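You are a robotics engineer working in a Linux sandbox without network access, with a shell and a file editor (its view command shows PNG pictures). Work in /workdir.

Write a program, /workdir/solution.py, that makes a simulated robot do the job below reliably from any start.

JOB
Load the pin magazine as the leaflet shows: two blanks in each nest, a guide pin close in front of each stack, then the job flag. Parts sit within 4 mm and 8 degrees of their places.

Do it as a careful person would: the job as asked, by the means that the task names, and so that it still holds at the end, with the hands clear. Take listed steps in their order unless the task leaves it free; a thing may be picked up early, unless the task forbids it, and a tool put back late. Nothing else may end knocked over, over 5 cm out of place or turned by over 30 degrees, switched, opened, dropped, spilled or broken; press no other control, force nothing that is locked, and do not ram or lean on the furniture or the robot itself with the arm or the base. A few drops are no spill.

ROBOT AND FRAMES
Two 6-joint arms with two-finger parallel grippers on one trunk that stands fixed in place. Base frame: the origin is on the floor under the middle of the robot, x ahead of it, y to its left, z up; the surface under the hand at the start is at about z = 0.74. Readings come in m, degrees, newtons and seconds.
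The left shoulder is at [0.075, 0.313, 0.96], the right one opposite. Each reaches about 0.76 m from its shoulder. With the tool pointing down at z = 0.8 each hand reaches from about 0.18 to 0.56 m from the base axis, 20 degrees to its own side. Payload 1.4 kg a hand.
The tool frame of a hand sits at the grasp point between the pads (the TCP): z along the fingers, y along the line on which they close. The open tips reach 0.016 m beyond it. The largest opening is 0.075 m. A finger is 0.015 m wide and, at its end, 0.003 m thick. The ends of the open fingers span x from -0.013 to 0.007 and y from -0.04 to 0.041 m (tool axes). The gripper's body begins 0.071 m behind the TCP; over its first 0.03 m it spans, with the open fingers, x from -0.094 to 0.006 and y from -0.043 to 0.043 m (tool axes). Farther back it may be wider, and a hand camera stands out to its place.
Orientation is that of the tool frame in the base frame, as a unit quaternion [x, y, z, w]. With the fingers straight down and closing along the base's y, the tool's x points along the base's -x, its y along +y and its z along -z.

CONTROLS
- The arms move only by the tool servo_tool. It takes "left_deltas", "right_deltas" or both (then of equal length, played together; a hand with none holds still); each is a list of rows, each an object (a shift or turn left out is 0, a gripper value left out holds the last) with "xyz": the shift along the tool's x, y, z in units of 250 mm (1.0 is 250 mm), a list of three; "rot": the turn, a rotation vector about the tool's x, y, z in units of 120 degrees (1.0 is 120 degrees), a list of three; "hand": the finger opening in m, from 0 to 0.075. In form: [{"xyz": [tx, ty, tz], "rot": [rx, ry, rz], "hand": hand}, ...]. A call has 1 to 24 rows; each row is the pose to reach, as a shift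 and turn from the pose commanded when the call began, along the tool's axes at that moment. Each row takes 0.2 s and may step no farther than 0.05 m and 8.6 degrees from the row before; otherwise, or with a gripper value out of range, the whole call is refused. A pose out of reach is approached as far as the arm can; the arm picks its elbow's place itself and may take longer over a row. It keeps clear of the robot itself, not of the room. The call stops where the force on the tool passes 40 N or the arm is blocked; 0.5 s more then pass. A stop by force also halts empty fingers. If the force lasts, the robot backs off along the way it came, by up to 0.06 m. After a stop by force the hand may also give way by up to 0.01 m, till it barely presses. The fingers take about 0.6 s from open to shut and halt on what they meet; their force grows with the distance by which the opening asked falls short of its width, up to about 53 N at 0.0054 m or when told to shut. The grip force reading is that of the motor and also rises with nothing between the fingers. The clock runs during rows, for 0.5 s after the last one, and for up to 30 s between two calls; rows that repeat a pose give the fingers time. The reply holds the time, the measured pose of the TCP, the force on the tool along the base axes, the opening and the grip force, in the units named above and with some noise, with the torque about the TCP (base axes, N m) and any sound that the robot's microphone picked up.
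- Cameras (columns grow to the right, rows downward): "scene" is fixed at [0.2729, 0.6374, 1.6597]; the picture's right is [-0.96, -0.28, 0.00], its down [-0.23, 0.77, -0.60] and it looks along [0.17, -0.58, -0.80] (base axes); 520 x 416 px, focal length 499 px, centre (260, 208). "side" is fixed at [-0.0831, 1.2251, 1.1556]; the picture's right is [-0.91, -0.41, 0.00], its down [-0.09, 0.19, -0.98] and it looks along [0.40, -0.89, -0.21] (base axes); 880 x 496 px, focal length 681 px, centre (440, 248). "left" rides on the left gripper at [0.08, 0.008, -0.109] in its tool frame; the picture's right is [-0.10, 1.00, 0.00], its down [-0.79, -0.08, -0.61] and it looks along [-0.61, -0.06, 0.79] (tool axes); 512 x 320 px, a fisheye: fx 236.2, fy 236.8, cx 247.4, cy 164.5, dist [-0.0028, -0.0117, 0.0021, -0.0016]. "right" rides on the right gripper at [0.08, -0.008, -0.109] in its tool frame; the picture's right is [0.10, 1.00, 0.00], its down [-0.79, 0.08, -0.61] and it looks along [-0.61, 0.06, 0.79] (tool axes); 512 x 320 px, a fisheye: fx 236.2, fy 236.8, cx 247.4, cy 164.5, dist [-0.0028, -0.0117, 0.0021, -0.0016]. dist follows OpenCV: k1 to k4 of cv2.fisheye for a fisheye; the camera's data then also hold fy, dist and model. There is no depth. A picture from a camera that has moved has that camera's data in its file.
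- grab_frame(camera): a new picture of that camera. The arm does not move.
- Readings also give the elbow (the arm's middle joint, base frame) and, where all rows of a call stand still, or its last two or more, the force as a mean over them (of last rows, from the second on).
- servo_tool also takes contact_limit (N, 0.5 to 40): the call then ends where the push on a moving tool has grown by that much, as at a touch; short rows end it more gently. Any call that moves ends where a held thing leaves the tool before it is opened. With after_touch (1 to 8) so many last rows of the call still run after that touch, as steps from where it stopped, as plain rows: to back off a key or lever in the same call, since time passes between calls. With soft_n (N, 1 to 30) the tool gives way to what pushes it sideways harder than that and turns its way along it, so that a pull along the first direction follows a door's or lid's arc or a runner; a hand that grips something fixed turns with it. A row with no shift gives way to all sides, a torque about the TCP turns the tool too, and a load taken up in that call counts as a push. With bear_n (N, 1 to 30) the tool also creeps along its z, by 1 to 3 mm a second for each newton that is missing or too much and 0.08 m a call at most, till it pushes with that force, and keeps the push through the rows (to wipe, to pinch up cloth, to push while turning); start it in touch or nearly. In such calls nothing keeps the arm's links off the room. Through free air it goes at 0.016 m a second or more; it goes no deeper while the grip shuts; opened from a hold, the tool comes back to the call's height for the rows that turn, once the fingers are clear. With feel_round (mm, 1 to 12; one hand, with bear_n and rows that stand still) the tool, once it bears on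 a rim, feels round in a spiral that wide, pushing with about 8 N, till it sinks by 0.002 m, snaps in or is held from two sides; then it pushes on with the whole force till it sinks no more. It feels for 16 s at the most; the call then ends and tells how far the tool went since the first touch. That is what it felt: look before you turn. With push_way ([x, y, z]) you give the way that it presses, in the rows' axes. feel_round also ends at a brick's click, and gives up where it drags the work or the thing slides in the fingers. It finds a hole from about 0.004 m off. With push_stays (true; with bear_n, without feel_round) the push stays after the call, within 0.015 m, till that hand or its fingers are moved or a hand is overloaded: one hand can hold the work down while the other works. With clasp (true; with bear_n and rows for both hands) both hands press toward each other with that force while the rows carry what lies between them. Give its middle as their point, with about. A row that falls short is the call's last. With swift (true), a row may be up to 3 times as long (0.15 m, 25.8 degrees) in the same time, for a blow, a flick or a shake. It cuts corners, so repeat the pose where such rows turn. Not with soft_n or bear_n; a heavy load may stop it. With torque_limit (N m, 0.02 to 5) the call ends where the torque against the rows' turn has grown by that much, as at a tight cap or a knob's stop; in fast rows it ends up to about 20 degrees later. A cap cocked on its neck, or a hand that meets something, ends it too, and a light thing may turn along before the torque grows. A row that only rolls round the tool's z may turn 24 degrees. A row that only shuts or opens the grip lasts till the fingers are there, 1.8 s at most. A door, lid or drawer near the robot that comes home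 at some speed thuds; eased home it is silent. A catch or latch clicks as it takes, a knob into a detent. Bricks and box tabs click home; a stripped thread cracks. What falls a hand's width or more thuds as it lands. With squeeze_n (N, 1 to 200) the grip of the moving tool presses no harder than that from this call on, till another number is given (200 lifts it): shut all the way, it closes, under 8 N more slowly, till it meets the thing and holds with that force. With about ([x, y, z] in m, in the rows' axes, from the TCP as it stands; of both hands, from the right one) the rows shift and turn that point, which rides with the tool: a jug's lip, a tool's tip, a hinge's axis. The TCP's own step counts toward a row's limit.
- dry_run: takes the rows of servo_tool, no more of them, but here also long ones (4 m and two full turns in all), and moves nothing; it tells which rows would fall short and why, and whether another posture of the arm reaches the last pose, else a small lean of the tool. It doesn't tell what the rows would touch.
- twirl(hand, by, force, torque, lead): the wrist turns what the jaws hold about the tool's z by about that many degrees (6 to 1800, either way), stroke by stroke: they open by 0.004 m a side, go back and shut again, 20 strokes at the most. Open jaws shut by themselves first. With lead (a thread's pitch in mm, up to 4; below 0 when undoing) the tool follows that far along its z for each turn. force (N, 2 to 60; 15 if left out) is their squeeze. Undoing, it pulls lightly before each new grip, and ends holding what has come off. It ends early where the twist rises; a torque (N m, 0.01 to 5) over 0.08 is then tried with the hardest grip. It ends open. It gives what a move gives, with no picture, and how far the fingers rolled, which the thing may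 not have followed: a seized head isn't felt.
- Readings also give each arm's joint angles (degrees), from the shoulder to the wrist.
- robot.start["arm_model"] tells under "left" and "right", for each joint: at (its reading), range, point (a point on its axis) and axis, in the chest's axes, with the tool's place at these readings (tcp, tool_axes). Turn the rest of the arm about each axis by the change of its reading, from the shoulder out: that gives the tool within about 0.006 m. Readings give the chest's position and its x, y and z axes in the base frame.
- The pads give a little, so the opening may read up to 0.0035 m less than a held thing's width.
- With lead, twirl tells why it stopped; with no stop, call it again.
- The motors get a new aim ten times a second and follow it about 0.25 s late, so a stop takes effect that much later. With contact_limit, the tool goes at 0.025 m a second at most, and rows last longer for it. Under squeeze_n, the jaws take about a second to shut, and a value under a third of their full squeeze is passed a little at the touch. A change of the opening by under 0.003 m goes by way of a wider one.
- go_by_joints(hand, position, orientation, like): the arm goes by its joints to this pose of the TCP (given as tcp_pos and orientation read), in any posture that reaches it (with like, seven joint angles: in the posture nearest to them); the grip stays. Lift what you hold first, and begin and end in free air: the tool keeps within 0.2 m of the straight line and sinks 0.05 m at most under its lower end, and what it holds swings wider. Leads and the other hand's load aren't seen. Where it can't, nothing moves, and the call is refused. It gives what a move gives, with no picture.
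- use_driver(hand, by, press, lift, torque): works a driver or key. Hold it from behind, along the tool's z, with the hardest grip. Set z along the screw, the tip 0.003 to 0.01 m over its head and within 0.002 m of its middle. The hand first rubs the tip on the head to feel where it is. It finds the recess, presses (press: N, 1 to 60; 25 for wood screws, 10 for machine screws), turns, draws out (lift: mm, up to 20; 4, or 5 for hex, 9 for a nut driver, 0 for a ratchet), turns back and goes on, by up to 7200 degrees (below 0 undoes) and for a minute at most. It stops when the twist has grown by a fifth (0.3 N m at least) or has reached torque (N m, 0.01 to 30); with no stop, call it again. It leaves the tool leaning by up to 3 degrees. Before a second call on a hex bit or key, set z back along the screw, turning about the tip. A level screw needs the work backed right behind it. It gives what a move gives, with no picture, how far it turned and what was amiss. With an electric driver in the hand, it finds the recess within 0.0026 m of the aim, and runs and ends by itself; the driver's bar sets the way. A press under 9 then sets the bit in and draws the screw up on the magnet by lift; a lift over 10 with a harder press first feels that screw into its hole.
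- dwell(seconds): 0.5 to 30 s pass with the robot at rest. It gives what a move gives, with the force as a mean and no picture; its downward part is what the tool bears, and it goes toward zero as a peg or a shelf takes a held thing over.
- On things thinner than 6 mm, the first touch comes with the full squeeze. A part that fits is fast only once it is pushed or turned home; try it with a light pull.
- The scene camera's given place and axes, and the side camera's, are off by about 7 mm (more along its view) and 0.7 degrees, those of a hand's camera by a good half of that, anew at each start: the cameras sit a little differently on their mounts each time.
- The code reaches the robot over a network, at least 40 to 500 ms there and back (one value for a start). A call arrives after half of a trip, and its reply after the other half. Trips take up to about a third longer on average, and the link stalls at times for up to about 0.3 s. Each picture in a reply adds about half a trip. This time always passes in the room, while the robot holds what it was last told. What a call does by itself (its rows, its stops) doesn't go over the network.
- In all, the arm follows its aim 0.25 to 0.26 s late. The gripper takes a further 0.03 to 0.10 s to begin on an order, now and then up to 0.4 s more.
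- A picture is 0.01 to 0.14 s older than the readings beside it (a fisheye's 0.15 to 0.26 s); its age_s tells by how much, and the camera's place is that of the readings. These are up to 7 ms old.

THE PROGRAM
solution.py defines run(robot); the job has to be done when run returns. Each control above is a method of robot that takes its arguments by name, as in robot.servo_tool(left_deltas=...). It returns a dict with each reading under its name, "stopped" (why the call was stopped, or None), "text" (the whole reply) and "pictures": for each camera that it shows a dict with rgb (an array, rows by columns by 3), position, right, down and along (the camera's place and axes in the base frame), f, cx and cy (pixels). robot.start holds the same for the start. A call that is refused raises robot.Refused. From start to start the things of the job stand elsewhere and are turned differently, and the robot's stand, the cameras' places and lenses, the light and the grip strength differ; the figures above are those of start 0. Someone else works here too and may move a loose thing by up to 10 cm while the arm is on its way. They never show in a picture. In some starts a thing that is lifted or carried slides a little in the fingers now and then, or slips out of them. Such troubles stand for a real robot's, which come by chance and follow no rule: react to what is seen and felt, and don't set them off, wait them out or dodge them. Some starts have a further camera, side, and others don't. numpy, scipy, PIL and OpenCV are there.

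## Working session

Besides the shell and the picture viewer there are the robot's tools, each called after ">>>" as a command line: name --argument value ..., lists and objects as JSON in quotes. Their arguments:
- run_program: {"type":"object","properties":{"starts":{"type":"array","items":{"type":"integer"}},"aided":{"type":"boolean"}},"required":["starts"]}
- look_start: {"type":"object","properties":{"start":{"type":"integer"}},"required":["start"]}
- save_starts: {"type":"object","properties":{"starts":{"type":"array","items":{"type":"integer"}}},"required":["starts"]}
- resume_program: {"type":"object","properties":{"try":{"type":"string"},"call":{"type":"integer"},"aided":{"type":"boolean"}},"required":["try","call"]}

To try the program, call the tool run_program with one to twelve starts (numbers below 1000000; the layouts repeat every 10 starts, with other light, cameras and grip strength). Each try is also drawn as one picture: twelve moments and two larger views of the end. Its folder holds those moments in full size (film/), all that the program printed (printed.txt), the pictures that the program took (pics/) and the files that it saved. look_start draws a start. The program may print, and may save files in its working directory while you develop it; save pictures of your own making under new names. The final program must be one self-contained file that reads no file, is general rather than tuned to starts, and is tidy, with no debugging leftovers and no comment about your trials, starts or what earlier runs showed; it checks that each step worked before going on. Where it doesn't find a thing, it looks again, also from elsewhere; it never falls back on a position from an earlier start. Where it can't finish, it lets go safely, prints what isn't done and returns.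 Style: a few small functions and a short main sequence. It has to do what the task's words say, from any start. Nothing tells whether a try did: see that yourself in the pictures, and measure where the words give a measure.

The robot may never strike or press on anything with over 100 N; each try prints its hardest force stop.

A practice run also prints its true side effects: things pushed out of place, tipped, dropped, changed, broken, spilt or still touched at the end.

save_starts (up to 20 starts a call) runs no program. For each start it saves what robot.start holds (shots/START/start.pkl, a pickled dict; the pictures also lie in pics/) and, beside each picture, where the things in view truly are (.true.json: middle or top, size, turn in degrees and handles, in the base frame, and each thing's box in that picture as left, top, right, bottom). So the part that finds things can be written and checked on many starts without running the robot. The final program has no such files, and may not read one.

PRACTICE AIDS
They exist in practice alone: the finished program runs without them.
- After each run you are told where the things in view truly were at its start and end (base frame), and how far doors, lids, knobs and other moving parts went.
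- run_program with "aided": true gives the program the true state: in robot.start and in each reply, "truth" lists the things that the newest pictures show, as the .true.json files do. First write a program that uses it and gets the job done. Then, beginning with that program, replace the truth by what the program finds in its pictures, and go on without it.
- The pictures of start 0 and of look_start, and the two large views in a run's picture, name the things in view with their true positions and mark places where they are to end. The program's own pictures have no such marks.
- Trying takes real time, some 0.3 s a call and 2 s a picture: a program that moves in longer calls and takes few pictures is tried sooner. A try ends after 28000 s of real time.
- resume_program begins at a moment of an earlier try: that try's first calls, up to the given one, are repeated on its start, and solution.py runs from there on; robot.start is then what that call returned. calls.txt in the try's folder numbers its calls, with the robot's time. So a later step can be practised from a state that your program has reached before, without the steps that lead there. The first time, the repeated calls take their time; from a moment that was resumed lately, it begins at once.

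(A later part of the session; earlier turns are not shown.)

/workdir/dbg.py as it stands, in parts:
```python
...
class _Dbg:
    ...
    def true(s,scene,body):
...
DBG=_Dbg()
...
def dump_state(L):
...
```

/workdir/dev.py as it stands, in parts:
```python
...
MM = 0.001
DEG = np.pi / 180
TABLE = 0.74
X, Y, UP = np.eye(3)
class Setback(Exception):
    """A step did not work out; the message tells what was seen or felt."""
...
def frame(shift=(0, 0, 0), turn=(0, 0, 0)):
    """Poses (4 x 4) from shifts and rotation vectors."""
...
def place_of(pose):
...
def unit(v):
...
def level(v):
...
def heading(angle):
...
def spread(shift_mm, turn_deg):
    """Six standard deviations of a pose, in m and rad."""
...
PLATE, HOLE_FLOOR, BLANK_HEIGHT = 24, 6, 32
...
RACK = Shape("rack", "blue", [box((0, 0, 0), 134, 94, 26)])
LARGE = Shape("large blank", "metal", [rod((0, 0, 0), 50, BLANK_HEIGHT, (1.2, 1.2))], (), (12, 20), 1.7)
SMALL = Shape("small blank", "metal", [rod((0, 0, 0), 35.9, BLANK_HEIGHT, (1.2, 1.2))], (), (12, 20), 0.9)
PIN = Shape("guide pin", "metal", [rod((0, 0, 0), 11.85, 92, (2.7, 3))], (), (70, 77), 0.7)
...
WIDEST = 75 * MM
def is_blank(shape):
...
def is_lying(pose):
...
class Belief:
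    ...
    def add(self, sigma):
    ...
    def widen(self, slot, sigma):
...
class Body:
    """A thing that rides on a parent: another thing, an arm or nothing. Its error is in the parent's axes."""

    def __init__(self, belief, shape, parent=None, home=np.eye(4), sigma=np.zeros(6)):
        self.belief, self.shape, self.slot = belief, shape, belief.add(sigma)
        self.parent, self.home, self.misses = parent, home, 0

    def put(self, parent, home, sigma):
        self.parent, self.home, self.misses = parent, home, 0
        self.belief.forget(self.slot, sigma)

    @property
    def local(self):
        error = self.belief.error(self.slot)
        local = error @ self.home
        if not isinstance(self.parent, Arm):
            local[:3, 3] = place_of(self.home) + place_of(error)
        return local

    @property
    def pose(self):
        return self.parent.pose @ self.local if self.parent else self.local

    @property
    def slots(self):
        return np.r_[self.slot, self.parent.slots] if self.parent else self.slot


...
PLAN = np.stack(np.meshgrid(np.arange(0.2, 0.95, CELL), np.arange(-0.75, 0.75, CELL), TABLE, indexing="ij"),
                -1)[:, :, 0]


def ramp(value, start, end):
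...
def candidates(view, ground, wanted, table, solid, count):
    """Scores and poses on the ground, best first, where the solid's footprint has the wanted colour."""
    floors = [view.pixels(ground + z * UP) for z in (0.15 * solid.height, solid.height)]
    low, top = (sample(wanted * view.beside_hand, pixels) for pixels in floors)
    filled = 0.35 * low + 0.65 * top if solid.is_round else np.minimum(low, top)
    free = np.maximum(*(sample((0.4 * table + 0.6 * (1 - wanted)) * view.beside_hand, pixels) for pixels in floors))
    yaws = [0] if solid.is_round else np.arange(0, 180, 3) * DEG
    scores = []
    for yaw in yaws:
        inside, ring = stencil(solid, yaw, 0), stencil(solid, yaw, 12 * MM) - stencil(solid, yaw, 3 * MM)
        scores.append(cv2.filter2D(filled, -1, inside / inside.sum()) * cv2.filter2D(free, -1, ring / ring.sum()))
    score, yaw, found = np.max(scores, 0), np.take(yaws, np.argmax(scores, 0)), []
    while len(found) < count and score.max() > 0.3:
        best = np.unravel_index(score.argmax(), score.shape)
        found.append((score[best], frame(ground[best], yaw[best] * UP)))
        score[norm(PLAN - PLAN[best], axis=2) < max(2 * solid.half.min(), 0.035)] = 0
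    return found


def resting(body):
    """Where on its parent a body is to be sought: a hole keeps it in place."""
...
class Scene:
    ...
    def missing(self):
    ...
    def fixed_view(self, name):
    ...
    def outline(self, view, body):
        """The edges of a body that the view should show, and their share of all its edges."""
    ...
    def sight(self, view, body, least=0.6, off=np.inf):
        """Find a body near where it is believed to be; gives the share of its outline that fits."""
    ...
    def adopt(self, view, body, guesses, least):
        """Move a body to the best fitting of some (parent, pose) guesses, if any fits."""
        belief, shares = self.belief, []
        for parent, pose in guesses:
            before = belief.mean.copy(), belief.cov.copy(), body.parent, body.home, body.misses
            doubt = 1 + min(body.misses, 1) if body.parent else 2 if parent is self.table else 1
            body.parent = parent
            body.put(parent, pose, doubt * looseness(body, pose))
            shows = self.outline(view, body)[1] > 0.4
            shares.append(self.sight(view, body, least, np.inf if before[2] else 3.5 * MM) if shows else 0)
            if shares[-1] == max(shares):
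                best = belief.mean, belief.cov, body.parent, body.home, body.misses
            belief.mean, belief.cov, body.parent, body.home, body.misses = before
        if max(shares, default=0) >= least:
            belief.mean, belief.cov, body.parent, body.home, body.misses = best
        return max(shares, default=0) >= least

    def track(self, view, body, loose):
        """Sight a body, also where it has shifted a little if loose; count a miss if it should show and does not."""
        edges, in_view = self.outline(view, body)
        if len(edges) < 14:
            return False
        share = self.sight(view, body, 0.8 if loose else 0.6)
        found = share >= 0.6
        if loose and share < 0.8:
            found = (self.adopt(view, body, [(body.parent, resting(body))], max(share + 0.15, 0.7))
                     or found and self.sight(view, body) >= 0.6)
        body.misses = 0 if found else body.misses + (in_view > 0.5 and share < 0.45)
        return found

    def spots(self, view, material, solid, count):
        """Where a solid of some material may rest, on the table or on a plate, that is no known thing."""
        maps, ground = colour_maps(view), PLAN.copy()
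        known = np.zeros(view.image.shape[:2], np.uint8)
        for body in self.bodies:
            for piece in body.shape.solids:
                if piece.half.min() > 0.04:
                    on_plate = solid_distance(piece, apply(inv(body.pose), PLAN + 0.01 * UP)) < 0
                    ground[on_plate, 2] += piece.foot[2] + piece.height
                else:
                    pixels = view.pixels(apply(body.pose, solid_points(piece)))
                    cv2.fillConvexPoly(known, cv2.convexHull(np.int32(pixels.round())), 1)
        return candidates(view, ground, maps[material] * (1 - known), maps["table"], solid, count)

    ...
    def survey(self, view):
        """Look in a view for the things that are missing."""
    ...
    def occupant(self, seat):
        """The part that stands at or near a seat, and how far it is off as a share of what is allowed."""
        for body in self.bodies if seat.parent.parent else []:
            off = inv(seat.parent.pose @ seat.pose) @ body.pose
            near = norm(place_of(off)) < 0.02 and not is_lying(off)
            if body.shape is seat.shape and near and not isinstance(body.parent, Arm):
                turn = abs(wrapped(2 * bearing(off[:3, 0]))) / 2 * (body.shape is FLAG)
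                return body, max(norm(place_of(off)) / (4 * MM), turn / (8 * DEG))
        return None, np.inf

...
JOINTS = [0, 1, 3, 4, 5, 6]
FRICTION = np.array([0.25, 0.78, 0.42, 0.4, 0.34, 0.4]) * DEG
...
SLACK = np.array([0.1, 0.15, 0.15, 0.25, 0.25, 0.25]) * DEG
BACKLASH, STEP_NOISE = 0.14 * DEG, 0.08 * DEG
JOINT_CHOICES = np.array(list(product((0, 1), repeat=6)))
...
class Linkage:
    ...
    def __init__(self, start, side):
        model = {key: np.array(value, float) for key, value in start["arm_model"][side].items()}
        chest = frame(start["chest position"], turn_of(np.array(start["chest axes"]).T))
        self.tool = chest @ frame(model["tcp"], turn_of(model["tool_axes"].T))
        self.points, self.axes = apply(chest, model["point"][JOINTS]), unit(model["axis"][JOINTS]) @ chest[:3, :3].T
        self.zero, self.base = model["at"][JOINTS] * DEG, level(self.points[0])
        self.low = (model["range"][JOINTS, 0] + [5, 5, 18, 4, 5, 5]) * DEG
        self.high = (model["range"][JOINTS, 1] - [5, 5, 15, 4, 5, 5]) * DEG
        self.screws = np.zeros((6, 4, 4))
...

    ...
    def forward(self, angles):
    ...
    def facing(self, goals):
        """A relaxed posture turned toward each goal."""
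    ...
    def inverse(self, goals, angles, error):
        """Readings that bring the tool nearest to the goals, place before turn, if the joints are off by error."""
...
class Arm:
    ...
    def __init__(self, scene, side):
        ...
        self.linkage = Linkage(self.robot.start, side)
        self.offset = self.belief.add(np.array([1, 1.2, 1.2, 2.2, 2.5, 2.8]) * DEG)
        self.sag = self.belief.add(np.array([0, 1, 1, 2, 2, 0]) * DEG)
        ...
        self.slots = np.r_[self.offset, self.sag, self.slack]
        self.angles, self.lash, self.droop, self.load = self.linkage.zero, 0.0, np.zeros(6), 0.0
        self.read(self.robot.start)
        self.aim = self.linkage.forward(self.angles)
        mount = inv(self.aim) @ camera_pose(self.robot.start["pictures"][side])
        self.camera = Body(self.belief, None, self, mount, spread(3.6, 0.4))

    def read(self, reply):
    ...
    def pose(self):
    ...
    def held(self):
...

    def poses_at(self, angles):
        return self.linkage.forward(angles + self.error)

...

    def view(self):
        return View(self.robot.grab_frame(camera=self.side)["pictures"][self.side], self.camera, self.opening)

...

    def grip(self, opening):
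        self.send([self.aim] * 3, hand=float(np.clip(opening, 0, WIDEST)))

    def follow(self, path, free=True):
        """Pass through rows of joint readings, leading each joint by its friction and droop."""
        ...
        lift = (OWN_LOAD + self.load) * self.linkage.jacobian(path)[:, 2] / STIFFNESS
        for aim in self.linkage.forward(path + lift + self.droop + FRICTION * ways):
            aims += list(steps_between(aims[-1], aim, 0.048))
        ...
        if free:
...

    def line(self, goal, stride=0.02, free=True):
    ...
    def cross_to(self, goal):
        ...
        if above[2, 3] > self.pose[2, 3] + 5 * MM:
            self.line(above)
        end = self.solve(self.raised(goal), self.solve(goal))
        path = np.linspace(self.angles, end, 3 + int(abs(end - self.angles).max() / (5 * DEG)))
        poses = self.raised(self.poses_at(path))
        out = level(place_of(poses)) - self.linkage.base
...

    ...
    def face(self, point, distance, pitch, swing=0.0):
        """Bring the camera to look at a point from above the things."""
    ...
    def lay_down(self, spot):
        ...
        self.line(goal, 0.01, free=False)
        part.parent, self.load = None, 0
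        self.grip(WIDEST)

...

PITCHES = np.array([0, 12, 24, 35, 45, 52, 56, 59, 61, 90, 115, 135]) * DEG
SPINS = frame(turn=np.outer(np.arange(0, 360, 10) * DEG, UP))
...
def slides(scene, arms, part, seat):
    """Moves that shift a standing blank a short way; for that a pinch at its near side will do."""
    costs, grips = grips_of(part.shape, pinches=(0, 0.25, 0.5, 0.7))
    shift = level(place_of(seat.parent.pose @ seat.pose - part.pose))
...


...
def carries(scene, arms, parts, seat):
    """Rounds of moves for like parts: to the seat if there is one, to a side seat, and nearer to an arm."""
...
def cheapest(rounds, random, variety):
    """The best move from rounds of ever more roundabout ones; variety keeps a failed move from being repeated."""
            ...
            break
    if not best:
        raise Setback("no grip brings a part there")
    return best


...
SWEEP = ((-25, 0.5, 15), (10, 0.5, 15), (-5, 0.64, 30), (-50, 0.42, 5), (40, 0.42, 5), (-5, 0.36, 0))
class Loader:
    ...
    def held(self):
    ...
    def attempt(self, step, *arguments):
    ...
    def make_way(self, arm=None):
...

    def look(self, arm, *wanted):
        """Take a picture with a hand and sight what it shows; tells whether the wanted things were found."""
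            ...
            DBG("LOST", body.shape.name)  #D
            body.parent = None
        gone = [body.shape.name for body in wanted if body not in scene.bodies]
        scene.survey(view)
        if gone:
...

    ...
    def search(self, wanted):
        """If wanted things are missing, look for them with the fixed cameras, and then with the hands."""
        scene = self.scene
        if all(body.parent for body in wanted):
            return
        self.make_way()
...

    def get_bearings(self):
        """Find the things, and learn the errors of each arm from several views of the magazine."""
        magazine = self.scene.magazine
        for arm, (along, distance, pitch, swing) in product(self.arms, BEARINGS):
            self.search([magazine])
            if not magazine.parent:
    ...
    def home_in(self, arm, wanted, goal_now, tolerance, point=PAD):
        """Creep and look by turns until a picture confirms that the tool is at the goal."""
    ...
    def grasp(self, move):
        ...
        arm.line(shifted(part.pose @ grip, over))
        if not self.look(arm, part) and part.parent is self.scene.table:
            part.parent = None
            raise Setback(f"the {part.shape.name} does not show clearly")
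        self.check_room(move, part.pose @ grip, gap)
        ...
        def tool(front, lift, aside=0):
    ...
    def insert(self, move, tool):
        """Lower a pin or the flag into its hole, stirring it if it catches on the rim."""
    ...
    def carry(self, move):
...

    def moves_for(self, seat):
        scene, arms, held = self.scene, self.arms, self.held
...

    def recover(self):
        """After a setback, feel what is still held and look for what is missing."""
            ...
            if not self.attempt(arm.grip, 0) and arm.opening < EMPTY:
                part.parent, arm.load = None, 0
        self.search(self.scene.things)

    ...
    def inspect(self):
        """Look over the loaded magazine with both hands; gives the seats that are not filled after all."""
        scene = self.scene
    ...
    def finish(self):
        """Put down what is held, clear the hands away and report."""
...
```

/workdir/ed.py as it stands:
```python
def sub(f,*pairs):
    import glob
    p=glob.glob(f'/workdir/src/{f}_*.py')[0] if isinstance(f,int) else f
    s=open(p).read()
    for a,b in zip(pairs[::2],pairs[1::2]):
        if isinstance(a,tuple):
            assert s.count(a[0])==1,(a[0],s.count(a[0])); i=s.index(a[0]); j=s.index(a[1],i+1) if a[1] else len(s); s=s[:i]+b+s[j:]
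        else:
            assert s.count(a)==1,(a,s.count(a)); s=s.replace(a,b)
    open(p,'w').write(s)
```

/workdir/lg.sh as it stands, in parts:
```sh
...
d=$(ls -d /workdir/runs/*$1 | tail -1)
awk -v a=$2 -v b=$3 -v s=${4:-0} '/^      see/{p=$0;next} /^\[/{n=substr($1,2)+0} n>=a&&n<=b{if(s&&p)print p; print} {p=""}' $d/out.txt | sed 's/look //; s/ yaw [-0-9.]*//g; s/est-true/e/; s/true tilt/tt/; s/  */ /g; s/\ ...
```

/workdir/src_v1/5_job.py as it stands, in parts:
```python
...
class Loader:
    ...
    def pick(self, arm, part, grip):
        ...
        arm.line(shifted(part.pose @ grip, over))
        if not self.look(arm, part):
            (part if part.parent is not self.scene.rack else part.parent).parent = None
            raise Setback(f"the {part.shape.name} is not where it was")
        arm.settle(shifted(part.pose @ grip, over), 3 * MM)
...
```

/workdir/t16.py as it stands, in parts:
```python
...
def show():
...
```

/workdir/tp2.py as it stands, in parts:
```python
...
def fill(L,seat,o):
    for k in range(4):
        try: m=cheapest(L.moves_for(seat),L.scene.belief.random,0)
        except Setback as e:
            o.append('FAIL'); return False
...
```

```bash
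cd /workdir; export OMP_NUM_THREADS=1 OPENBLAS_NUM_THREADS=1; rm -rf src_v2; cp -r src src_v2; python - <<'E'
from ed import sub
sub(3,
'''        self.low = (model["range"][JOINTS, 0] + [5, 5, 18, 4, 5, 5]) * DEG''',
'''        self.low = (model["range"][JOINTS, 0] + [5, 5, 27, 4, 5, 5]) * DEG  # a straighter elbow is unsteady''',
('''        self.offset = self.belief.add(''','''        self.angles, self.lash'''),
'''        self.stand = Body(self.belief, None, None, frame(self.linkage.points[0], STAND_TILT * Y),
                          spread((8, 3, 2.5), (0.2, 0.4, 0)))
        self.offset = self.belief.add(np.array([0.7, 0.9, 0.7, 2.2, 2.3, 2.7]) * DEG)
        self.sag = self.belief.add(np.array([0, 1, 0.8, 1, 1.5, 0]) * DEG)
        self.slack = self.belief.add(SLACK)
        self.slots = np.r_[self.stand.slot, self.offset, self.sag, self.slack]
''',
'''        self.aim = self.linkage.forward(self.angles)
        mount''','''        self.aim, self.was_stopped = self.linkage.forward(self.angles), False
        mount''',
'''BACKLASH, STEP_NOISE = 0.14 * DEG, 0.08 * DEG''','''BACKLASH, STEP_NOISE, STAND_TILT = 0.13 * DEG, 0.08 * DEG, -0.9 * DEG''',
('''    def poses_at(self, angles):''','''    def view(self):'''),
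'''    @property
    def drift(self):
        return self.stand.pose @ frame(-self.linkage.points[0])

    def poses_at(self, angles):
        return self.drift @ self.linkage.forward(angles + self.error)

    def solve(self, goals, near=None):
        near = self.linkage.facing(goals) if near is None else near
        return self.linkage.inverse(inv(self.drift) @ goals, near, self.error)

''',
'''                self.aim = self.linkage.forward(self.angles)
                raise''','''                self.aim, self.was_stopped = self.linkage.forward(self.angles), True
                raise''',
'''    def grip(self, opening):''','''    def renew_aim(self):
        """After a stop the commanded pose is known only roughly, so command one outright."""
        self.was_stopped = False
        self.read(self.robot.go_by_joints(
            hand=self.side, position=place_of(self.aim).tolist(), like=np.insert(self.angles / DEG, 2, 0).tolist(),
            orientation=Rotation.from_matrix(self.aim[:3, :3]).as_quat().tolist()))

    def grip(self, opening):''',
'''        for aim in self.linkage.forward(path + lift + self.droop + FRICTION * ways):''',
'''        led = np.maximum(path + lift + self.droop + FRICTION * ways, self.linkage.low - 2.2 * DEG)
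        for aim in self.linkage.forward(led):''',
'''            self.line(above)
''','''            self.line(above)
        if self.was_stopped:
            self.renew_aim()
''',
'''        part.parent, self.load = None, 0
        self.grip(WIDEST)''','''        part.lose()
        self.grip(WIDEST)''',
)
sub(2,
'''    @property
    def local(self):''','''    def lose(self):
        """Count it as missing, but remember where it last was."""
        if isinstance(self.parent, Arm):
            self.parent.load = 0
        self.put(None, self.pose, 0)

    @property
    def local(self):''',
'''                -1)[:, :, 0]
''','''                -1)[:, :, 0]
IN_REACH = np.hypot(PLAN[..., 0] - 0.06, abs(PLAN[..., 1]) - 0.3) < 0.79
''',
'''    score, yaw, found = np.max(scores, 0), np.take(yaws, np.argmax(scores, 0)), []''',
'''    steep = unit(place_of(view.camera.pose) - ground)[..., 2] > 0.22
    score, yaw, found = np.max(scores, 0) * steep * IN_REACH, np.take(yaws, np.argmax(scores, 0)), []''',
'''            shows = self.outline(view, body)[1] > 0.4
            shares.append(self.sight(view, body, least, np.inf if before[2] else 3.5 * MM) if shows else 0)''',
'''            edges, in_view = self.outline(view, body)
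            shows = in_view > 0.4 and len(edges) >= 18
            shares.append(self.sight(view, body, least, np.inf if before[2] else 3.5 * MM) if shows else 0)''',
('''    def track(self, view, body, loose):''','''    def spots('''),
'''    def track(self, view, body, loose, plain=0.5):
        """Sight a body, also a little aside if it is loose; None if too little of it would show.
        It counts as a miss if a plain share of it should show and does not."""
        edges, in_view = self.outline(view, body)
        if len(edges) < 14:
            return None
        share = self.sight(view, body, 0.8 if loose else 0.6)
        found = share >= 0.6
        if loose and share < 0.8:
            found = (self.adopt(view, body, [(body.parent, resting(body))], max(share + 0.15, 0.7))
                     or found and self.sight(view, body) >= 0.6)
        body.misses = 0 if found else body.misses + (in_view > plain and share < 0.45)
        return bool(found)

''',
'''                return body, max(norm(place_of(off)) / (4 * MM), turn / (8 * DEG))''',
'''                return body, max(norm(place_of(off) / (4, 4, 16)) / MM, turn / (8 * DEG))''',
)
sub(5,
('''    def look(self, arm, *wanted):''','''    def get_bearings'''),
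'''    def look(self, arm, *wanted, again=True):
        """Take a picture with a hand and sight what it shows; tells whether the wanted things were found."""
        scene, view = self.scene, arm.view()
        near = sorted(scene.bodies, key=lambda body: norm(place_of(body.pose) - place_of(arm.pose)))
        wanted = [body for body in wanted if body.shape]
        loose = [body for body in near if body in wanted or body.parent is scene.table]
        found = {body: scene.track(view, body, body in loose, 0.5 if body in wanted else 0.8)
                 for body in dict.fromkeys([scene.magazine, scene.rack, *wanted, *near[:7]]) if body in near}
        lost = [body for body in loose if body.misses >= 2 and body not in self.held]
        if any(body.parent is scene.rack for body in lost) and not found[scene.rack]:
            lost = [scene.rack]
        for body in lost:
            DBG("LOST", body.shape.name)  #D
            body.lose()
        gone = [body.shape.name for body in wanted if body not in scene.bodies]
        scene.survey(view)
        if gone:
            raise Setback(f"the {gone[0]} is not where it was")
        DBG("look", arm.side, DBG.true(scene, wanted[0]) if wanted else "", "F", arm.force)  #D
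        if again and any(found[body] is False for body in wanted):
            scene.belief.widen(arm.slack, 3 * SLACK)
            return self.look(arm, *wanted, again=False)
        return all(found[body] for body in wanted)

    def look_at(self, arm, point, distance, pitch, swing=0, wanted=()):
        self.make_way(arm)
        arm.face(point, distance, pitch * DEG, swing * DEG)
        self.look(arm, *wanted)

    def visit(self, body, swing=0):
        """Look with the nearer hand at where a body is, or last was."""
        point = level(place_of(body.pose)) + (TABLE + 0.03) * UP
        arm = min(self.arms, key=lambda arm: norm(point - arm.linkage.base))
        pitch = np.interp(norm(level(point) - arm.linkage.base), (0.35, 0.7), (0, 35))
        self.attempt(self.look_at, arm, point, 0.28, pitch, swing, [body] * (body in self.scene.bodies))

    def look_from_afar(self):
        scene = self.scene
        self.make_way()
        for name in scene.cameras:
            view = scene.fixed_view(name)
            for body in scene.bodies:
                scene.sight(view, body, 0.75)
            scene.survey(view)
        DBG("survey", len(scene.missing))  #D

    def search(self, wanted):
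        """Look for wanted things that are missing: where they last were, all over the table, and from afar."""
        for swing, body in product((0, 35, -35), wanted):
            if not body.parent and body.pose[2, 3] > 0:
                self.visit(body, swing)
        for views, arm in product((SWEEP[:2], SWEEP[2:]), self.arms):
            for angle, distance, pitch in views:
                if not all(body.parent for body in wanted):
                    base = arm.linkage.base
                    point = base + distance * heading(np.sign(base[1]) * angle * DEG) + TABLE * UP
                    self.attempt(self.look_at, arm, point, 0.32, pitch)
        if not all(body.parent for body in wanted):
            self.look_from_afar()

''',
'''        magazine = self.scene.magazine
        for arm, (along''','''        magazine = self.scene.magazine
        self.look_from_afar()
        for arm, (along''',
'''        if not self.look(arm, part) and part.parent is self.scene.table:
            part.parent = None
''','''        if not self.look(arm, part):
            part.lose()
''',
'''                part.parent, arm.load = None, 0
''','''                part.lose()
''',
'''                body.parent = None

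    def load''','''                body.lose()

    def load''',
'''"""Look over the loaded magazine with both hands; gives the seats that are not filled after all."""''',
'''"""Look over the loaded magazine with both hands; a part that neither finds counts as missing."""''',
('''    def moves_for(self, seat):''','''    def recover'''),
'''    def parts_for(self, seat):
        """The parts to choose from: what is held, what is nearly in place, what is astray, or the spare ones."""
        scene = self.scene
        if self.held or scene.occupant(seat)[0]:
            return self.held or [scene.occupant(seat)[0]]
        seated = [scene.occupant(other)[0] for other in scene.seats]
        spare = [body for body in scene.bodies if body.shape is seat.shape and body not in seated]
        astray = [body for body in spare if is_lying(body.pose)
                  or body.parent is not scene.rack and body.pose[2, 3] > TABLE + 3 * MM]
        if not spare or not scene.magazine.parent:
            raise Setback(f"no {seat.shape.name} is in sight" if scene.magazine.parent else "the magazine is gone")
        return astray[:1] or spare

    def moves_for(self, parts, seat):
        there = scene.occupant(seat)[0] if (scene := self.scene) and seat else None
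        if parts == [there] and is_blank(seat.shape):
            return [slides(scene, self.arms, there, seat)]
        fits = seat and parts[0].shape is seat.shape and there in (None, parts[0])
        return carries(scene, self.arms, parts, seat if fits else None)

    def work_on(self, seat):
        """Make one move toward filling a seat; without a seat, put aside what is held."""
        DBG.states[DBG.n] = dump_state(self)  #D
        variety = 0.5 * max(self.tries[seat.name] - 3, 0) if seat else 2
        parts = self.parts_for(seat)
        move = cheapest(self.moves_for(parts, seat), self.scene.belief.random, variety)
        if not move:
            for part in [] if self.held else parts:
                self.visit(part)
            raise Setback(f"no grip brings a {parts[0].shape.name} to its place")
        self.carry(move)

''',
'''        there = scene.occupant(seat)[0] if (scene := self.scene) and seat else None
''','''        scene = self.scene
        there = scene.occupant(seat)[0] if seat else None
''',
)
sub(4,'''    if not best:
        raise Setback("no grip brings a part there")
''','',
'''PITCHES = np.array([0, 12, 24, 35, 45, 52, 56, 59, 61, 90, 115, 135]) * DEG''','''PITCHES = np.array([0, 12, 24, 35, 45, 52, 56, 59, 61, 63, 90, 115, 135]) * DEG''',
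'''pinches=(0, 0.25, 0.5, 0.7))''','''pinches=(0, 0.25, 0.5, 0.7, 0.85))''')
sub(1,'''(), (12, 20), 1.7)''','''(), (12, 20, 24), 1.7)''','''(), (12, 20), 0.9)''','''(), (12, 20, 24), 0.9)''')
sub('tp2.py','''        try: m=cheapest(L.moves_for(seat),L.scene.belief.random,0)
        except Setback as e:''','''        m=cheapest(L.moves_for(L.parts_for(seat),seat),L.scene.belief.random,0)
        if not m:''')
E
python build.py; (python tp2.py 'range(0,10,2)' > v/p0.txt & python tp2.py 'range(1,10,2)' > v/p1.txt; wait); sort v/p0.txt v/p1.txt
```

```text
0 20 l0.1 p35h12s0 | r0.0 p35h12s0 | r0.9 p45h12s0 | r0.9 p45h12s0 | r0.2 p45h12s0 | r0.0 p35h12s0 | r0.9 p45h12s0 | l0.9 p45h12s0 | l1.1 p35h77s0 | l1.2 p35h77s0 | l1.1 p35h77s0 | l1.1 p35h77s0 | l0.1 p35h46s0
1 16 r0.1 p35h12s0 | r0.0 p35h12s0 | r0.9 p45h12s0 | r0.9 p45h12s0 | r0.2 p45h12s0 | r0.4 p52h12s0 | r0.9 p45h12s0 | r0.9 p45h12s0 | l1.1 p35h77s0 | r1.8 p59h77s0 | l1.1 p35h77s0 | l1.4 p45h77s-20 | l0.2 p45h46s0
2 23 r4.3 p52h12s30 off0 | r0.8 p35h12s10 | r1.5 p0h12s-180 | r1.6 p0h12s-180 | r4.3 p52h12s30 off0 | r0.8 p35h12s10 | r1.9 p0h12s-180 | r3.6 p45h12s10 | l1.2 p35h77s10 | l1.1 p35h77s0 | l1.1 p35h77s0 | l1.1 p35h77s0 | l0.1 p35h46s0
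3 27 r0.0 p35h12s0 | r5.4 p59h20s-30 off0 | r0.9 p45h12s0 | r3.2 p52h12s-10 off0 | r0.0 p35h12s0 | r5.4 p59h20s-30 off0 | r0.9 p45h12s0 | r3.2 p52h12s-10 off0 | l1.6 p35h77s-180 | l2.6 p56h77s-150 | l1.5 p35h77s-20 | l1.8 p45h77s-170 | l1.4 p12h46s0
4 23 r0.0 p35h12s0 | r0.2 p45h12s0 | r0.9 p45h12s0 | r0.9 p45h12s0 | r0.2 p45h12s0 | r48.2 p61h24s-97 a nearer spot[ 0.75 -0.37] SLIDE-6 | r0.4 p52h12s0 | r0.9 p45h12s0 | r1.6 p52h12s0 | l1.2 p35h77s0 | r1.2 p45h77s0 | l1.1 p35h77s0 | r1.4 p52h77s0 | l0.3 p45h46s0
5 19 r0.0 p35h12s0 | r0.4 p52h12s-10 | r0.9 p45h12s0 | r0.9 p45h12s0 | r0.0 p35h12s0 | r1.0 p56h12s0 | r0.9 p45h12s0 | r0.9 p45h12s0 | l1.4 p35h77s0 | l4.4 p63h77s-140 | l1.3 p35h77s0 | l1.5 p45h77s-20 | l0.3 p24h46s-90
6 20 l0.0 p35h12s0 | r0.1 p35h12s0 | l0.9 p45h12s0 | r0.9 p45h12s0 | r2.0 p56h12s20 | r0.2 p45h12s0 | r1.2 p52h12s0 | r0.9 p45h12s0 | l1.1 p35h77s0 | l1.1 p35h77s0 | l1.1 p35h77s0 | l1.1 p35h77s0 | l0.0 p35h46s0
7 42 r0.1 p35h12s0 | l6.2 p52h12s-40 off7 | l3.8 p45h12s-40 SLIDE-0 | r1.1 p52h12s0 | r4.8 p56h20s-10 off0 | r0.1 p35h12s0 | r10.4 p52h12s-60 a free spot[ 0.48 -0.05] | l6.0 p45h12s-40 off7 | l3.9 p52h12s-40 SLIDE-0 | r1.1 p52h12s0 | r5.1 p59h20s-10 off0 | l1.5 p35h77s-180 | l1.9 p45h77s-160 | l1.5 p35h77s-180 | l1.5 p35h77s-180 | l3.0 p0h46s0
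8 25 l0.2 p45h12s0 | r0.5 p35h12s0 | l2.9 p59h20s0 | r1.5 p45h12s0 | r4.8 p56h12s30 off0 | r0.5 p35h12s0 | r4.9 p35h12s-40 a free spot[0.38 0.08] | l0.9 p45h12s0 | r1.5 p45h12s0 | l1.2 p45h77s0 | l1.1 p35h77s0 | l1.1 p35h77s0 | l1.1 p35h77s0 | l0.0 p35h46s0
9 18 l0.2 p45h12s0 | r0.1 p35h12s0 | r1.2 p52h12s0 | r0.9 p45h12s0 | r2.4 p56h12s20 | r0.4 p52h12s0 | r1.2 p52h12s0 | r0.9 p45h12s0 | l1.1 p35h77s0 | l1.1 p35h77s0 | l1.1 p35h77s0 | l1.1 p35h77s0 | l0.0 p35h46s0
```

```bash
cd /workdir; cat > x2.py <<'E'
def _insert(self, move, tool):
    arm, part = move.arm, move.part
    hover=PLATE + 5 - move.end[2, 3] / MM
    def short():
        self.look(arm, part, move.seat.parent)
        return (inv(move.seat.parent.pose) @ part.pose - move.end)[2, 3]/MM
    for k,radius in enumerate((0,1,2,0,1,2,0,1,2,0)):
        if k:
            arm.line(tool(3*np.cos(k),hover+3,3*np.sin(k)),.005,free=False) if 0 else arm.line(tool(0,hover+3),.005,free=False)
            arm.line(tool(2,hover+2),.005)
            self.home_in(arm,[part,move.seat.parent],lambda: tool(.3,hover),.8*MM,place_of(part.local))
        if radius:
            H=np.linspace(hover-5,0,22); ring=radius*heading(np.arange(22)*60*DEG)
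            arm.follow(arm.solve(np.array([tool(.3,hover-2.5)]+[tool(y+.3,h,x) for (x,y,_),h in zip(ring,H)]+[tool(0,0)]),arm.angles),False)
        else: arm.line(tool(0.3, 0), 0.003, free=False)
        s=short(); rel=inv(move.seat.parent.pose@move.seat.pose)@part.pose
        DBG('TRIAL',part.shape.name[:3],radius,round(s,1),'foot',place_of(rel)/MM,'lean',rel[:2,2]/DEG,'F',arm.force)
Loader.insert=_insert
def run(robot):
    L=Loader(robot); L.get_bearings()
    for seat in L.scene.seats[8:]:
        L.attempt(L.work_on,seat) or L.attempt(L.recover)
    L.finish()
E
python build.py x2.py
```

```text
(no output)
```

>>> run_program --starts '[32,23]' --aided true

```text
start 32: the program ran to its end; ended at 906 s after 632 calls; force stops 0; side effects: none; picture: runs/014_start32/film.png
truly, at the start (base frame, m): pin magazine middle [0.461, -0.067, 0.789], turned -160.0 degrees; large blank middle [0.657, -0.24, 0.756], turned -127.0 degrees; large blank middle [0.614, -0.502, 0.756], turned -57.0 degrees; small blank middle [0.485, -0.282, 0.756], turned -143.0 degrees; small blank middle [0.7, -0.329, 0.756], turned -69.0 degrees; small blank middle [0.551, -0.226, 0.756], turned -48.0 degrees; small blank middle [0.538, -0.425, 0.756], turned -48.0 degrees; large blank middle [0.705, -0.412, 0.756], turned 3.0 degrees; large blank middle [0.621, -0.4, 0.756], turned 32.0 degrees; guide pin middle [0.426, 0.29, 0.792], turned -56.0 degrees; guide pin middle [0.451, 0.252, 0.792], turned -56.0 degrees; guide pin middle [0.476, 0.215, 0.792], turned -56.0 degrees; guide pin middle [0.468, 0.318, 0.792], turned -56.0 degrees; job flag middle [0.518, 0.243, 0.781], turned -56.0 degrees; pin rack middle [0.472, 0.266, 0.753], turned -56.0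 degrees
truly, at the end (base frame, m): pin magazine middle [0.461, -0.067, 0.789], turned -160.0 degrees; large blank middle [0.657, -0.24, 0.756], turned -127.0 degrees; large blank middle [0.614, -0.502, 0.756], turned -57.0 degrees; small blank middle [0.485, -0.282, 0.756], turned -143.0 degrees; small blank middle [0.7, -0.329, 0.756], turned -69.0 degrees; small blank middle [0.551, -0.226, 0.756], turned -48.0 degrees; small blank middle [0.538, -0.425, 0.756], turned -48.0 degrees; large blank middle [0.705, -0.412, 0.756], turned 3.0 degrees; large blank middle [0.621, -0.4, 0.756], turned 32.0 degrees; guide pin middle [0.333, -0.092, 0.792], turned -106.0 degrees; guide pin middle [0.5, -0.047, 0.792], turned -96.0 degrees; guide pin middle [0.419, -0.077, 0.792], turned -103.0 degrees; guide pin middle [0.575, -0.002, 0.792], turned -87.0 degrees; job flag middle [0.449, -0.035, 0.781], turned -159.0 degrees
Not done: the lower blank of nest 1, the lower blank of nest 4, the lower blank of nest 2, the lower blank of nest 3, the upper blank of nest 1, the upper blank of nest 4, the upper blank of nest 2, the upper blank of nest 3.

start 23: the program ran to its end; ended at 935 s after 613 calls; force stops 0; side effects: none; picture: runs/014_start23/film.png
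truly, at the start (base frame, m): pin magazine middle [0.53, 0.138, 0.789], turned -8.0 degrees; large blank middle [0.42, 0.013, 0.756], turned -98.0 degrees; large blank middle [0.67, -0.291, 0.756], turned -72.0 degrees; small blank middle [0.437, -0.08, 0.756], turned 37.0 degrees; small blank middle [0.719, -0.105, 0.756], turned -70.0 degrees; small blank middle [0.639, -0.059, 0.756], turned -24.0 degrees; small blank middle [0.486, -0.289, 0.756], turned 41.0 degrees; large blank middle [0.705, -0.209, 0.756], turned 21.0 degrees; large blank middle [0.525, -0.116, 0.756], turned 17.0 degrees; guide pin middle [0.5, 0.541, 0.792], turned -102.0 degrees; guide pin middle [0.49, 0.497, 0.792], turned -102.0 degrees; guide pin middle [0.481, 0.453, 0.792], turned -102.0 degrees; guide pin middle [0.548, 0.53, 0.792], turned -102.0 degrees; job flag middle [0.53, 0.442, 0.781], turned -102.0 degrees; pin rack middle [0.515, 0.492, 0.753], turned -102.0 degrees
truly, at the end (base frame, m): pin magazine middle [0.53, 0.138, 0.789], turned -8.0 degrees; large blank middle [0.42, 0.013, 0.756], turned -98.0 degrees; large blank middle [0.67, -0.291, 0.756], turned -72.0 degrees; small blank middle [0.437, -0.08, 0.756], turned 37.0 degrees; small blank middle [0.719, -0.105, 0.756], turned -70.0 degrees; small blank middle [0.639, -0.059, 0.756], turned -24.0 degrees; small blank middle [0.486, -0.289, 0.756], turned 41.0 degrees; large blank middle [0.705, -0.209, 0.756], turned 21.0 degrees; large blank middle [0.525, -0.116, 0.756], turned 17.0 degrees; guide pin middle [0.572, 0.127, 0.792], turned -148.0 degrees; guide pin middle [0.487, 0.139, 0.792], turned -153.0 degrees; guide pin middle [0.655, 0.099, 0.792], turned -148.0 degrees; guide pin middle [0.399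, 0.135, 0.792], turned -157.0 degrees; job flag middle [0.525, 0.104, 0.781], turned -8.0 degrees
Not done: the lower blank of nest 1, the lower blank of nest 4, the lower blank of nest 2, the lower blank of nest 3, the upper blank of nest 1, the upper blank of nest 4, the upper blank of nest 2, the upper blank of nest 3.
```

```bash
cd /workdir; for s in 32 23; do grep "TRIAL\|MOVE\|SETB\|LOST" runs/014_start$s/out.txt | sed 's/  */ /g; s/\[ /[/g; s/ \]/]/g' | cut -c1-90; done
```

```text
[29] MOVE the guide pin of nest 1 left 0.0 pitch 35 spin 40 tip [-2.6 0. 70.] off [0. 0. 6
[50] TRIAL gui 0 1.8 foot [0.1 -0.5 7.8] lean [-0.2 -0.3] F [0.4 0. 0.1]
[58] TRIAL gui 1 12.1 foot [-6.6 6. 18.1] lean [1.3 -1.3] F [1.5 -0.1 -0.8]
[72] TRIAL gui 2 12.0 foot [-4.6 5.5 18.] lean [0.9 -1.1] F [3.7 -2.5 0.8]
[83] TRIAL gui 0 1.0 foot [0.1 -0.7 7.] lean [0.1 0.1] F [1.3 -1.6 0.8]
[95] TRIAL gui 1 11.8 foot [-3.9 5.1 17.8] lean [0.8 -1.2] F [4.2 -1.6 -0.3]
[107] TRIAL gui 2 -1.5 foot [0.2 -0.6 4.5] lean [-0.3 0.] F [1.7 -1.4 -0.8]
[115] TRIAL gui 0 10.0 foot [-1. 0.9 16.] lean [0.2 -0.5] F [0.5 0.4 2.3]
[129] TRIAL gui 1 2.8 foot [0.1 -0.4 8.8] lean [0.1 0.] F [1.7 -0.2 -1.]
[137] TRIAL gui 2 11.8 foot [-4.2 5.7 17.8] lean [0.9 -1.2] F [2.1 -0.3 -0.2]
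[147] TRIAL gui 0 9.1 foot [-0.6 0.5 15.1] lean [0.1 -0.3] F [0.1 0. 3.6]
[150] MOVE the guide pin of nest 4 left 0.0 pitch 35 spin 20 tip [-2.6 0. 70.] off [0. 0. 
[170] TRIAL gui 0 9.4 foot [-0.6 0.5 15.4] lean [0.1 -0.2] F [-0.5 1.1 6.]
[184] TRIAL gui 1 2.9 foot [0.2 -0.8 8.9] lean [0.1 -0.1] F [-1.2 1.6 -1.3]
[195] TRIAL gui 2 1.6 foot [-0.3 -0.8 7.6] lean [-0. -0.1] F [1.5 -2. -0.5]
[202] TRIAL gui 0 -2.6 foot [-0.4 -0.8 3.4] lean [-0.1 0.] F [0.8 0.3 0.6]
[208] TRIAL gui 1 1.0 foot [-0.1 -0.3 7.] lean [0.1 -0.] F [-0.3 0.6 -0.4]
[217] TRIAL gui 2 0.4 foot [-0. -0.5 6.4] lean [0. -0.1] F [0.3 -0.2 -0.6]
[224] TRIAL gui 0 0.3 foot [-0. -0.3 6.3] lean [-0. -0.2] F [-0.2 0.7 1.2]
[230] TRIAL gui 1 0.4 foot [0.2 -0.3 6.4] lean [0.1 -0.2] F [0.9 -1.8 -0.1]
[239] TRIAL gui 2 2.0 foot [-0. -0.5 8.] lean [-0.1 -0.3] F [0.2 -0.9 -1.]
[248] TRIAL gui 0 -0.9 foot [-0.2 -0.5 5.1] lean [-0.2 -0.] F [0.6 -0.2 0.9]
[251] MOVE the guide pin of nest 2 left 0.0 pitch 35 spin 30 tip [-2.6 0. 70.] off [0. 0. 
[305] TRIAL gui 0 13.1 foot [-1.8 3.1 19.1] lean [0.9 -0.8] F [0.8 -0.3 5.5]
[330] TRIAL gui 1 13.1 foot [-0.7 1.2 19.1] lean [0.3 -0.7] F [0.3 -0.5 0.8]
[345] TRIAL gui 2 13.1 foot [-0.7 0.7 19.1] lean [0.1 -0.8] F [2. -1. 1.3]
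[352] TRIAL gui 0 13.0 foot [-2.2 3.2 19.] lean [0.3 -1.] F [1.7 -1.4 6.1]
[366] TRIAL gui 1 13.1 foot [-1.3 1.6 19.1] lean [0.3 -0.7] F [2.1 0.2 1.2]
[380] TRIAL gui 2 13.1 foot [-1.1 1.2 19.1] lean [0.5 -0.7] F [0.7 0.5 0.9]
[391] TRIAL gui 0 13.0 foot [-1. 1. 19.] lean [0.3 -0.7] F [0.3 -0.8 4.7]
[405] TRIAL gui 1 13.0 foot [-1.2 1.2 19.] lean [0.2 -0.6] F [1.2 -0.4 2.]
[419] TRIAL gui 2 13.1 foot [-0.8 1.1 19.1] lean [0.6 -0.7] F [0.2 0.4 2.4]
[432] TRIAL gui 0 12.9 foot [-1.5 1.8 18.9] lean [0.1 -0.8] F [-0.4 0.9 2.9]
[436] MOVE the guide pin of nest 3 left 0.0 pitch 35 spin 20 tip [-2.6 0. 70.] off [0. 0. 
[456] TRIAL gui 0 0.9 foot [-0.4 0.5 6.9] lean [0.1 -0.4] F [-0.1 0.4 0.4]
[463] TRIAL gui 1 1.8 foot [-0.5 0.5 7.8] lean [-0.1 -0.4] F [1. -1.4 -0.1]
[472] TRIAL gui 2 0.9 foot [-0.2 0.6 6.9] lean [0.1 -0.2] F [0.1 0. -1.3]
[484] TRIAL gui 0 1.7 foot [-0.3 0.8 7.7] lean [0.1 -0.3] F [-0.3 1. 0.6]
[492] TRIAL gui 1 2.5 foot [-0.4 0.9 8.5] lean [0.1 -0.3] F [0.6 -1.3 0.]
[502] TRIAL gui 2 2.2 foot [-0.5 1.1 8.2] lean [-0.1 -0.6] F [0.2 0.8 -1.]
[510] TRIAL gui 0 1.9 foot [-0.4 1.1 7.9] lean [-0. -0.5] F [-0.7 -0.4 -0.1]
[522] TRIAL gui 1 3.2 foot [-0.5 1. 9.2] lean [0.1 -0.3] F [1.1 -0.8 -1.]
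[530] TRIAL gui 2 3.7 foot [-0.6 1.3 9.7] lean [0.2 -0.4] F [1.8 -1.4 -0.8]
[537] TRIAL gui 0 1.5 foot [-0.5 1.3 7.5] lean [0. -0.2] F [0.1 -0.5 0.9]
[540] MOVE the job flag left 0.1 pitch 35 spin -90 tip [-0. -2.6 46.] off [0. 0. 0.]
[561] TRIAL job 0 17.4 foot [-1.8 2.5 17.4] lean [0.3 -0.9] F [-3.2 4. 6.5]
[568] TRIAL job 1 2.7 foot [-0.1 0.1 2.7] lean [-0.1 -0.] F [2. -0.3 -0.8]
[577] TRIAL job 2 0.4 foot [-0.2 0.2 0.4] lean [-0. -0.1] F [0.1 0.2 -0.9]
[584] TRIAL job 0 0.9 foot [-0. -0.1 0.9] lean [-0.1 -0.] F [-0.2 -0.8 0.9]
[591] TRIAL job 1 1.3 foot [0. -0.1 1.3] lean [-0.1 -0.1] F [0.7 0.5 -0.1]
[598] TRIAL job 2 3.3 foot [-0.2 -0. 3.3] lean [0.1 -0.1] F [1.3 -1.2 -1.2]
[606] TRIAL job 0 0.8 foot [-0.1 -0.2 0.8] lean [0.1 -0.1] F [0.9 0.4 1.1]
[614] TRIAL job 1 1.2 foot [0. -0.1 1.2] lean [-0.2 0.] F [0.9 0. -0.9]
[620] TRIAL job 2 2.9 foot [0.1 -0.2 2.9] lean [-0.2 -0.3] F [1.4 -1.3 -1.]
[626] TRIAL job 0 2.5 foot [-0.1 -0.2 2.5] lean [-0.2 -0.] F [0.9 -0.7 0.5]
[26] MOVE the guide pin of nest 1 left 0.0 pitch 35 spin -110 tip [-2.6 0. 70.] off [0. 0.
[52] TRIAL gui 0 1.2 foot [1. -0.8 7.2] lean [0.1 -0.2] F [-0.2 1.3 1.5]
[62] TRIAL gui 1 2.3 foot [1.1 -0.6 8.3] lean [-0.3 0.1] F [-2.3 0.4 0.1]
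[76] TRIAL gui 2 0.8 foot [1.2 -0.5 6.8] lean [0. 0.] F [-2.5 1.1 -0.6]
[83] TRIAL gui 0 0.1 foot [1.2 -0.6 6.1] lean [0. 0.] F [0.5 -0.5 0.5]
[91] TRIAL gui 1 0.5 foot [1.5 -0.8 6.5] lean [-0.2 -0.1] F [-1.9 0.5 -0.2]
[97] TRIAL gui 2 1.5 foot [1.6 -0.8 7.5] lean [-0.3 -0.1] F [-1.6 0.9 0.1]
[104] TRIAL gui 0 0.4 foot [1.7 -0.6 6.4] lean [-0.2 0.] F [-0.5 -0.2 0.6]
[113] TRIAL gui 1 0.9 foot [1.5 -1.1 6.9] lean [-0.1 -0.] F [-1.6 1.2 0.]
[120] TRIAL gui 2 1.3 foot [1.7 -0.8 7.3] lean [-0.5 0.1] F [-2. 0.4 -0.3]
[127] TRIAL gui 0 1.3 foot [1.5 -1. 7.3] lean [-0.1 -0.2] F [0.4 -0.6 0.4]
[130] MOVE the guide pin of nest 4 left 0.1 pitch 35 spin -100 tip [-2.6 0. 70.] off [0. 0
[165] TRIAL gui 0 2.4 foot [2. -1. 8.4] lean [-0.3 -0.2] F [4.1 -1.9 0.1]
[172] TRIAL gui 1 -0.7 foot [2. -0.8 5.3] lean [-0.4 0.1] F [-4.5 1.9 0.]
[186] TRIAL gui 2 4.8 foot [2. -1. 10.8] lean [-0.5 0.2] F [-4.6 1. -0.9]
[200] TRIAL gui 0 -3.5 foot [1.8 -1. 2.5] lean [-0.4 0.1] F [8. -2.2 -0.9]
[214] TRIAL gui 1 3.9 foot [1.9 -1. 9.9] lean [-0.3 0.1] F [-4.9 1.6 -0.6]
[221] TRIAL gui 2 7.3 foot [2.8 -0.8 13.3] lean [-0.7 0.1] F [-5.9 1.8 -1.4]
[229] TRIAL gui 0 -3.2 foot [1.5 -0.9 2.8] lean [-0.2 0.1] F [4.5 -0.5 -0.5]
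[235] TRIAL gui 1 -0.2 foot [1.4 -0.9 5.8] lean [-0.3 0.1] F [0.3 0.3 -0.2]
[242] TRIAL gui 2 -1.8 foot [1.4 -0.9 4.2] lean [-0.3 0.1] F [-1.1 0.7 -0.6]
[251] TRIAL gui 0 -0.3 foot [1.3 -0.8 5.7] lean [-0.2 0.1] F [4.7 -1.8 0.2]
[254] MOVE the guide pin of nest 2 left 0.0 pitch 35 spin -100 tip [-2.6 0. 70.] off [0. 0
[278] TRIAL gui 0 0.7 foot [0.9 -0.4 6.7] lean [-0. -0.2] F [-0.6 -0.8 1.3]
[286] TRIAL gui 1 -0.3 foot [1.1 -0.5 5.7] lean [-0.2 -0.1] F [-2.1 0.3 0.5]
[303] TRIAL gui 2 1.2 foot [1.1 -0.5 7.2] lean [-0.2 -0.1] F [-1.2 -1.3 0.1]
[309] TRIAL gui 0 2.0 foot [1. -0.8 8.] lean [-0.1 -0.1] F [0.4 -0.4 0.2]
[321] TRIAL gui 1 0.4 foot [1.1 -0.6 6.4] lean [-0.1 0.] F [-2.4 1.4 -0.5]
[329] TRIAL gui 2 2.5 foot [1. -0.5 8.5] lean [-0.1 -0.1] F [-1.2 1.1 -0.3]
[342] TRIAL gui 0 0.8 foot [1. -0.6 6.8] lean [-0. -0.2] F [0.7 -1. 1.4]
[349] TRIAL gui 1 2.2 foot [1. -0.7 8.2] lean [-0.2 -0.1] F [-1.7 0.8 -0.5]
[360] TRIAL gui 2 2.3 foot [1.2 -0.8 8.3] lean [-0.3 0.1] F [-1.8 0. -0.6]
[366] TRIAL gui 0 6.3 foot [1.7 -0.9 12.3] lean [-0.2 0.1] F [-1.4 -0.3 4.3]
[369] MOVE the guide pin of nest 3 left 0.0 pitch 35 spin -100 tip [-2.6 0. 70.] off [0. 0
[399] TRIAL gui 0 1.0 foot [1. -0.4 7.] lean [-0.3 -0.1] F [0.1 -0.5 -0.4]
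[413] TRIAL gui 1 4.9 foot [1.3 -0.1 10.9] lean [-0.4 -0.] F [-4.1 0.9 -0.9]
[422] TRIAL gui 2 0.4 foot [1. -0.4 6.4] lean [-0.1 0.1] F [-3.8 1.4 -0.7]
[429] TRIAL gui 0 4.3 foot [1.1 -0.7 10.3] lean [-0.2 0.1] F [0.4 -0.2 1.4]
[438] TRIAL gui 1 3.9 foot [0.9 -0.5 9.9] lean [-0.5 -0.2] F [-3.6 0.4 -0.2]
[445] TRIAL gui 2 -0.7 foot [0.9 -0.5 5.3] lean [-0.3 0.] F [-2.4 1.3 -0.9]
[451] TRIAL gui 0 7.0 foot [2.1 -1. 13.] lean [-0.3 0.1] F [0.4 0.2 4.4]
[459] TRIAL gui 1 2.1 foot [1. -0.4 8.1] lean [-0.1 -0.1] F [-1.5 0.4 -1.2]
[468] TRIAL gui 2 2.5 foot [1. -0.5 8.5] lean [-0.3 -0.] F [-2.9 0.9 -0.5]
[474] TRIAL gui 0 6.8 foot [1.3 -1.2 12.8] lean [-0.2 0.1] F [-0.2 0.4 2.7]
[477] MOVE the job flag left 1.2 pitch 12 spin -90 tip [-0. -4.3 46.] off [0. 0. 0.]
[501] TRIAL job 0 -0.6 foot [-0.4 -0.3 -0.6] lean [-0. 0.1] F [1.5 -1.2 2.1]
[515] TRIAL job 1 0.7 foot [-0.1 -0.3 0.7] lean [0.2 0.3] F [-4.1 1.9 0.5]
[532] TRIAL job 2 17.2 foot [5.2 -1.9 17.2] lean [-1.6 0.7] F [0.4 -1.5 4.6]
[541] TRIAL job 0 2.0 foot [-0.3 -0.4 2.] lean [0. -0.] F [-3.7 2.2 0.4]
[553] TRIAL job 1 -0.4 foot [-0.2 -0.3 -0.4] lean [0.1 -0.1] F [0.4 -0.7 0.9]
[559] TRIAL job 2 17.1 foot [5.4 -2.2 17.1] lean [-1.5 0.3] F [-5. 1.8 3.9]
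[569] TRIAL job 0 0.0 foot [-0.3 -0.3 0.] lean [0.1 0.1] F [-0.1 0.9 -0.9]
[583] TRIAL job 1 -0.6 foot [-0.2 -0.4 -0.6] lean [0.2 0.] F [-1.9 1. 0.]
[599] TRIAL job 2 17.1 foot [5.2 -2.7 17.1] lean [-1.6 0.5] F [-4.8 1.9 4.]
[607] TRIAL job 0 -0.7 foot [-0.1 -0.3 -0.7] lean [-0.2 -0.1] F [-3. 1.3 1.]
```

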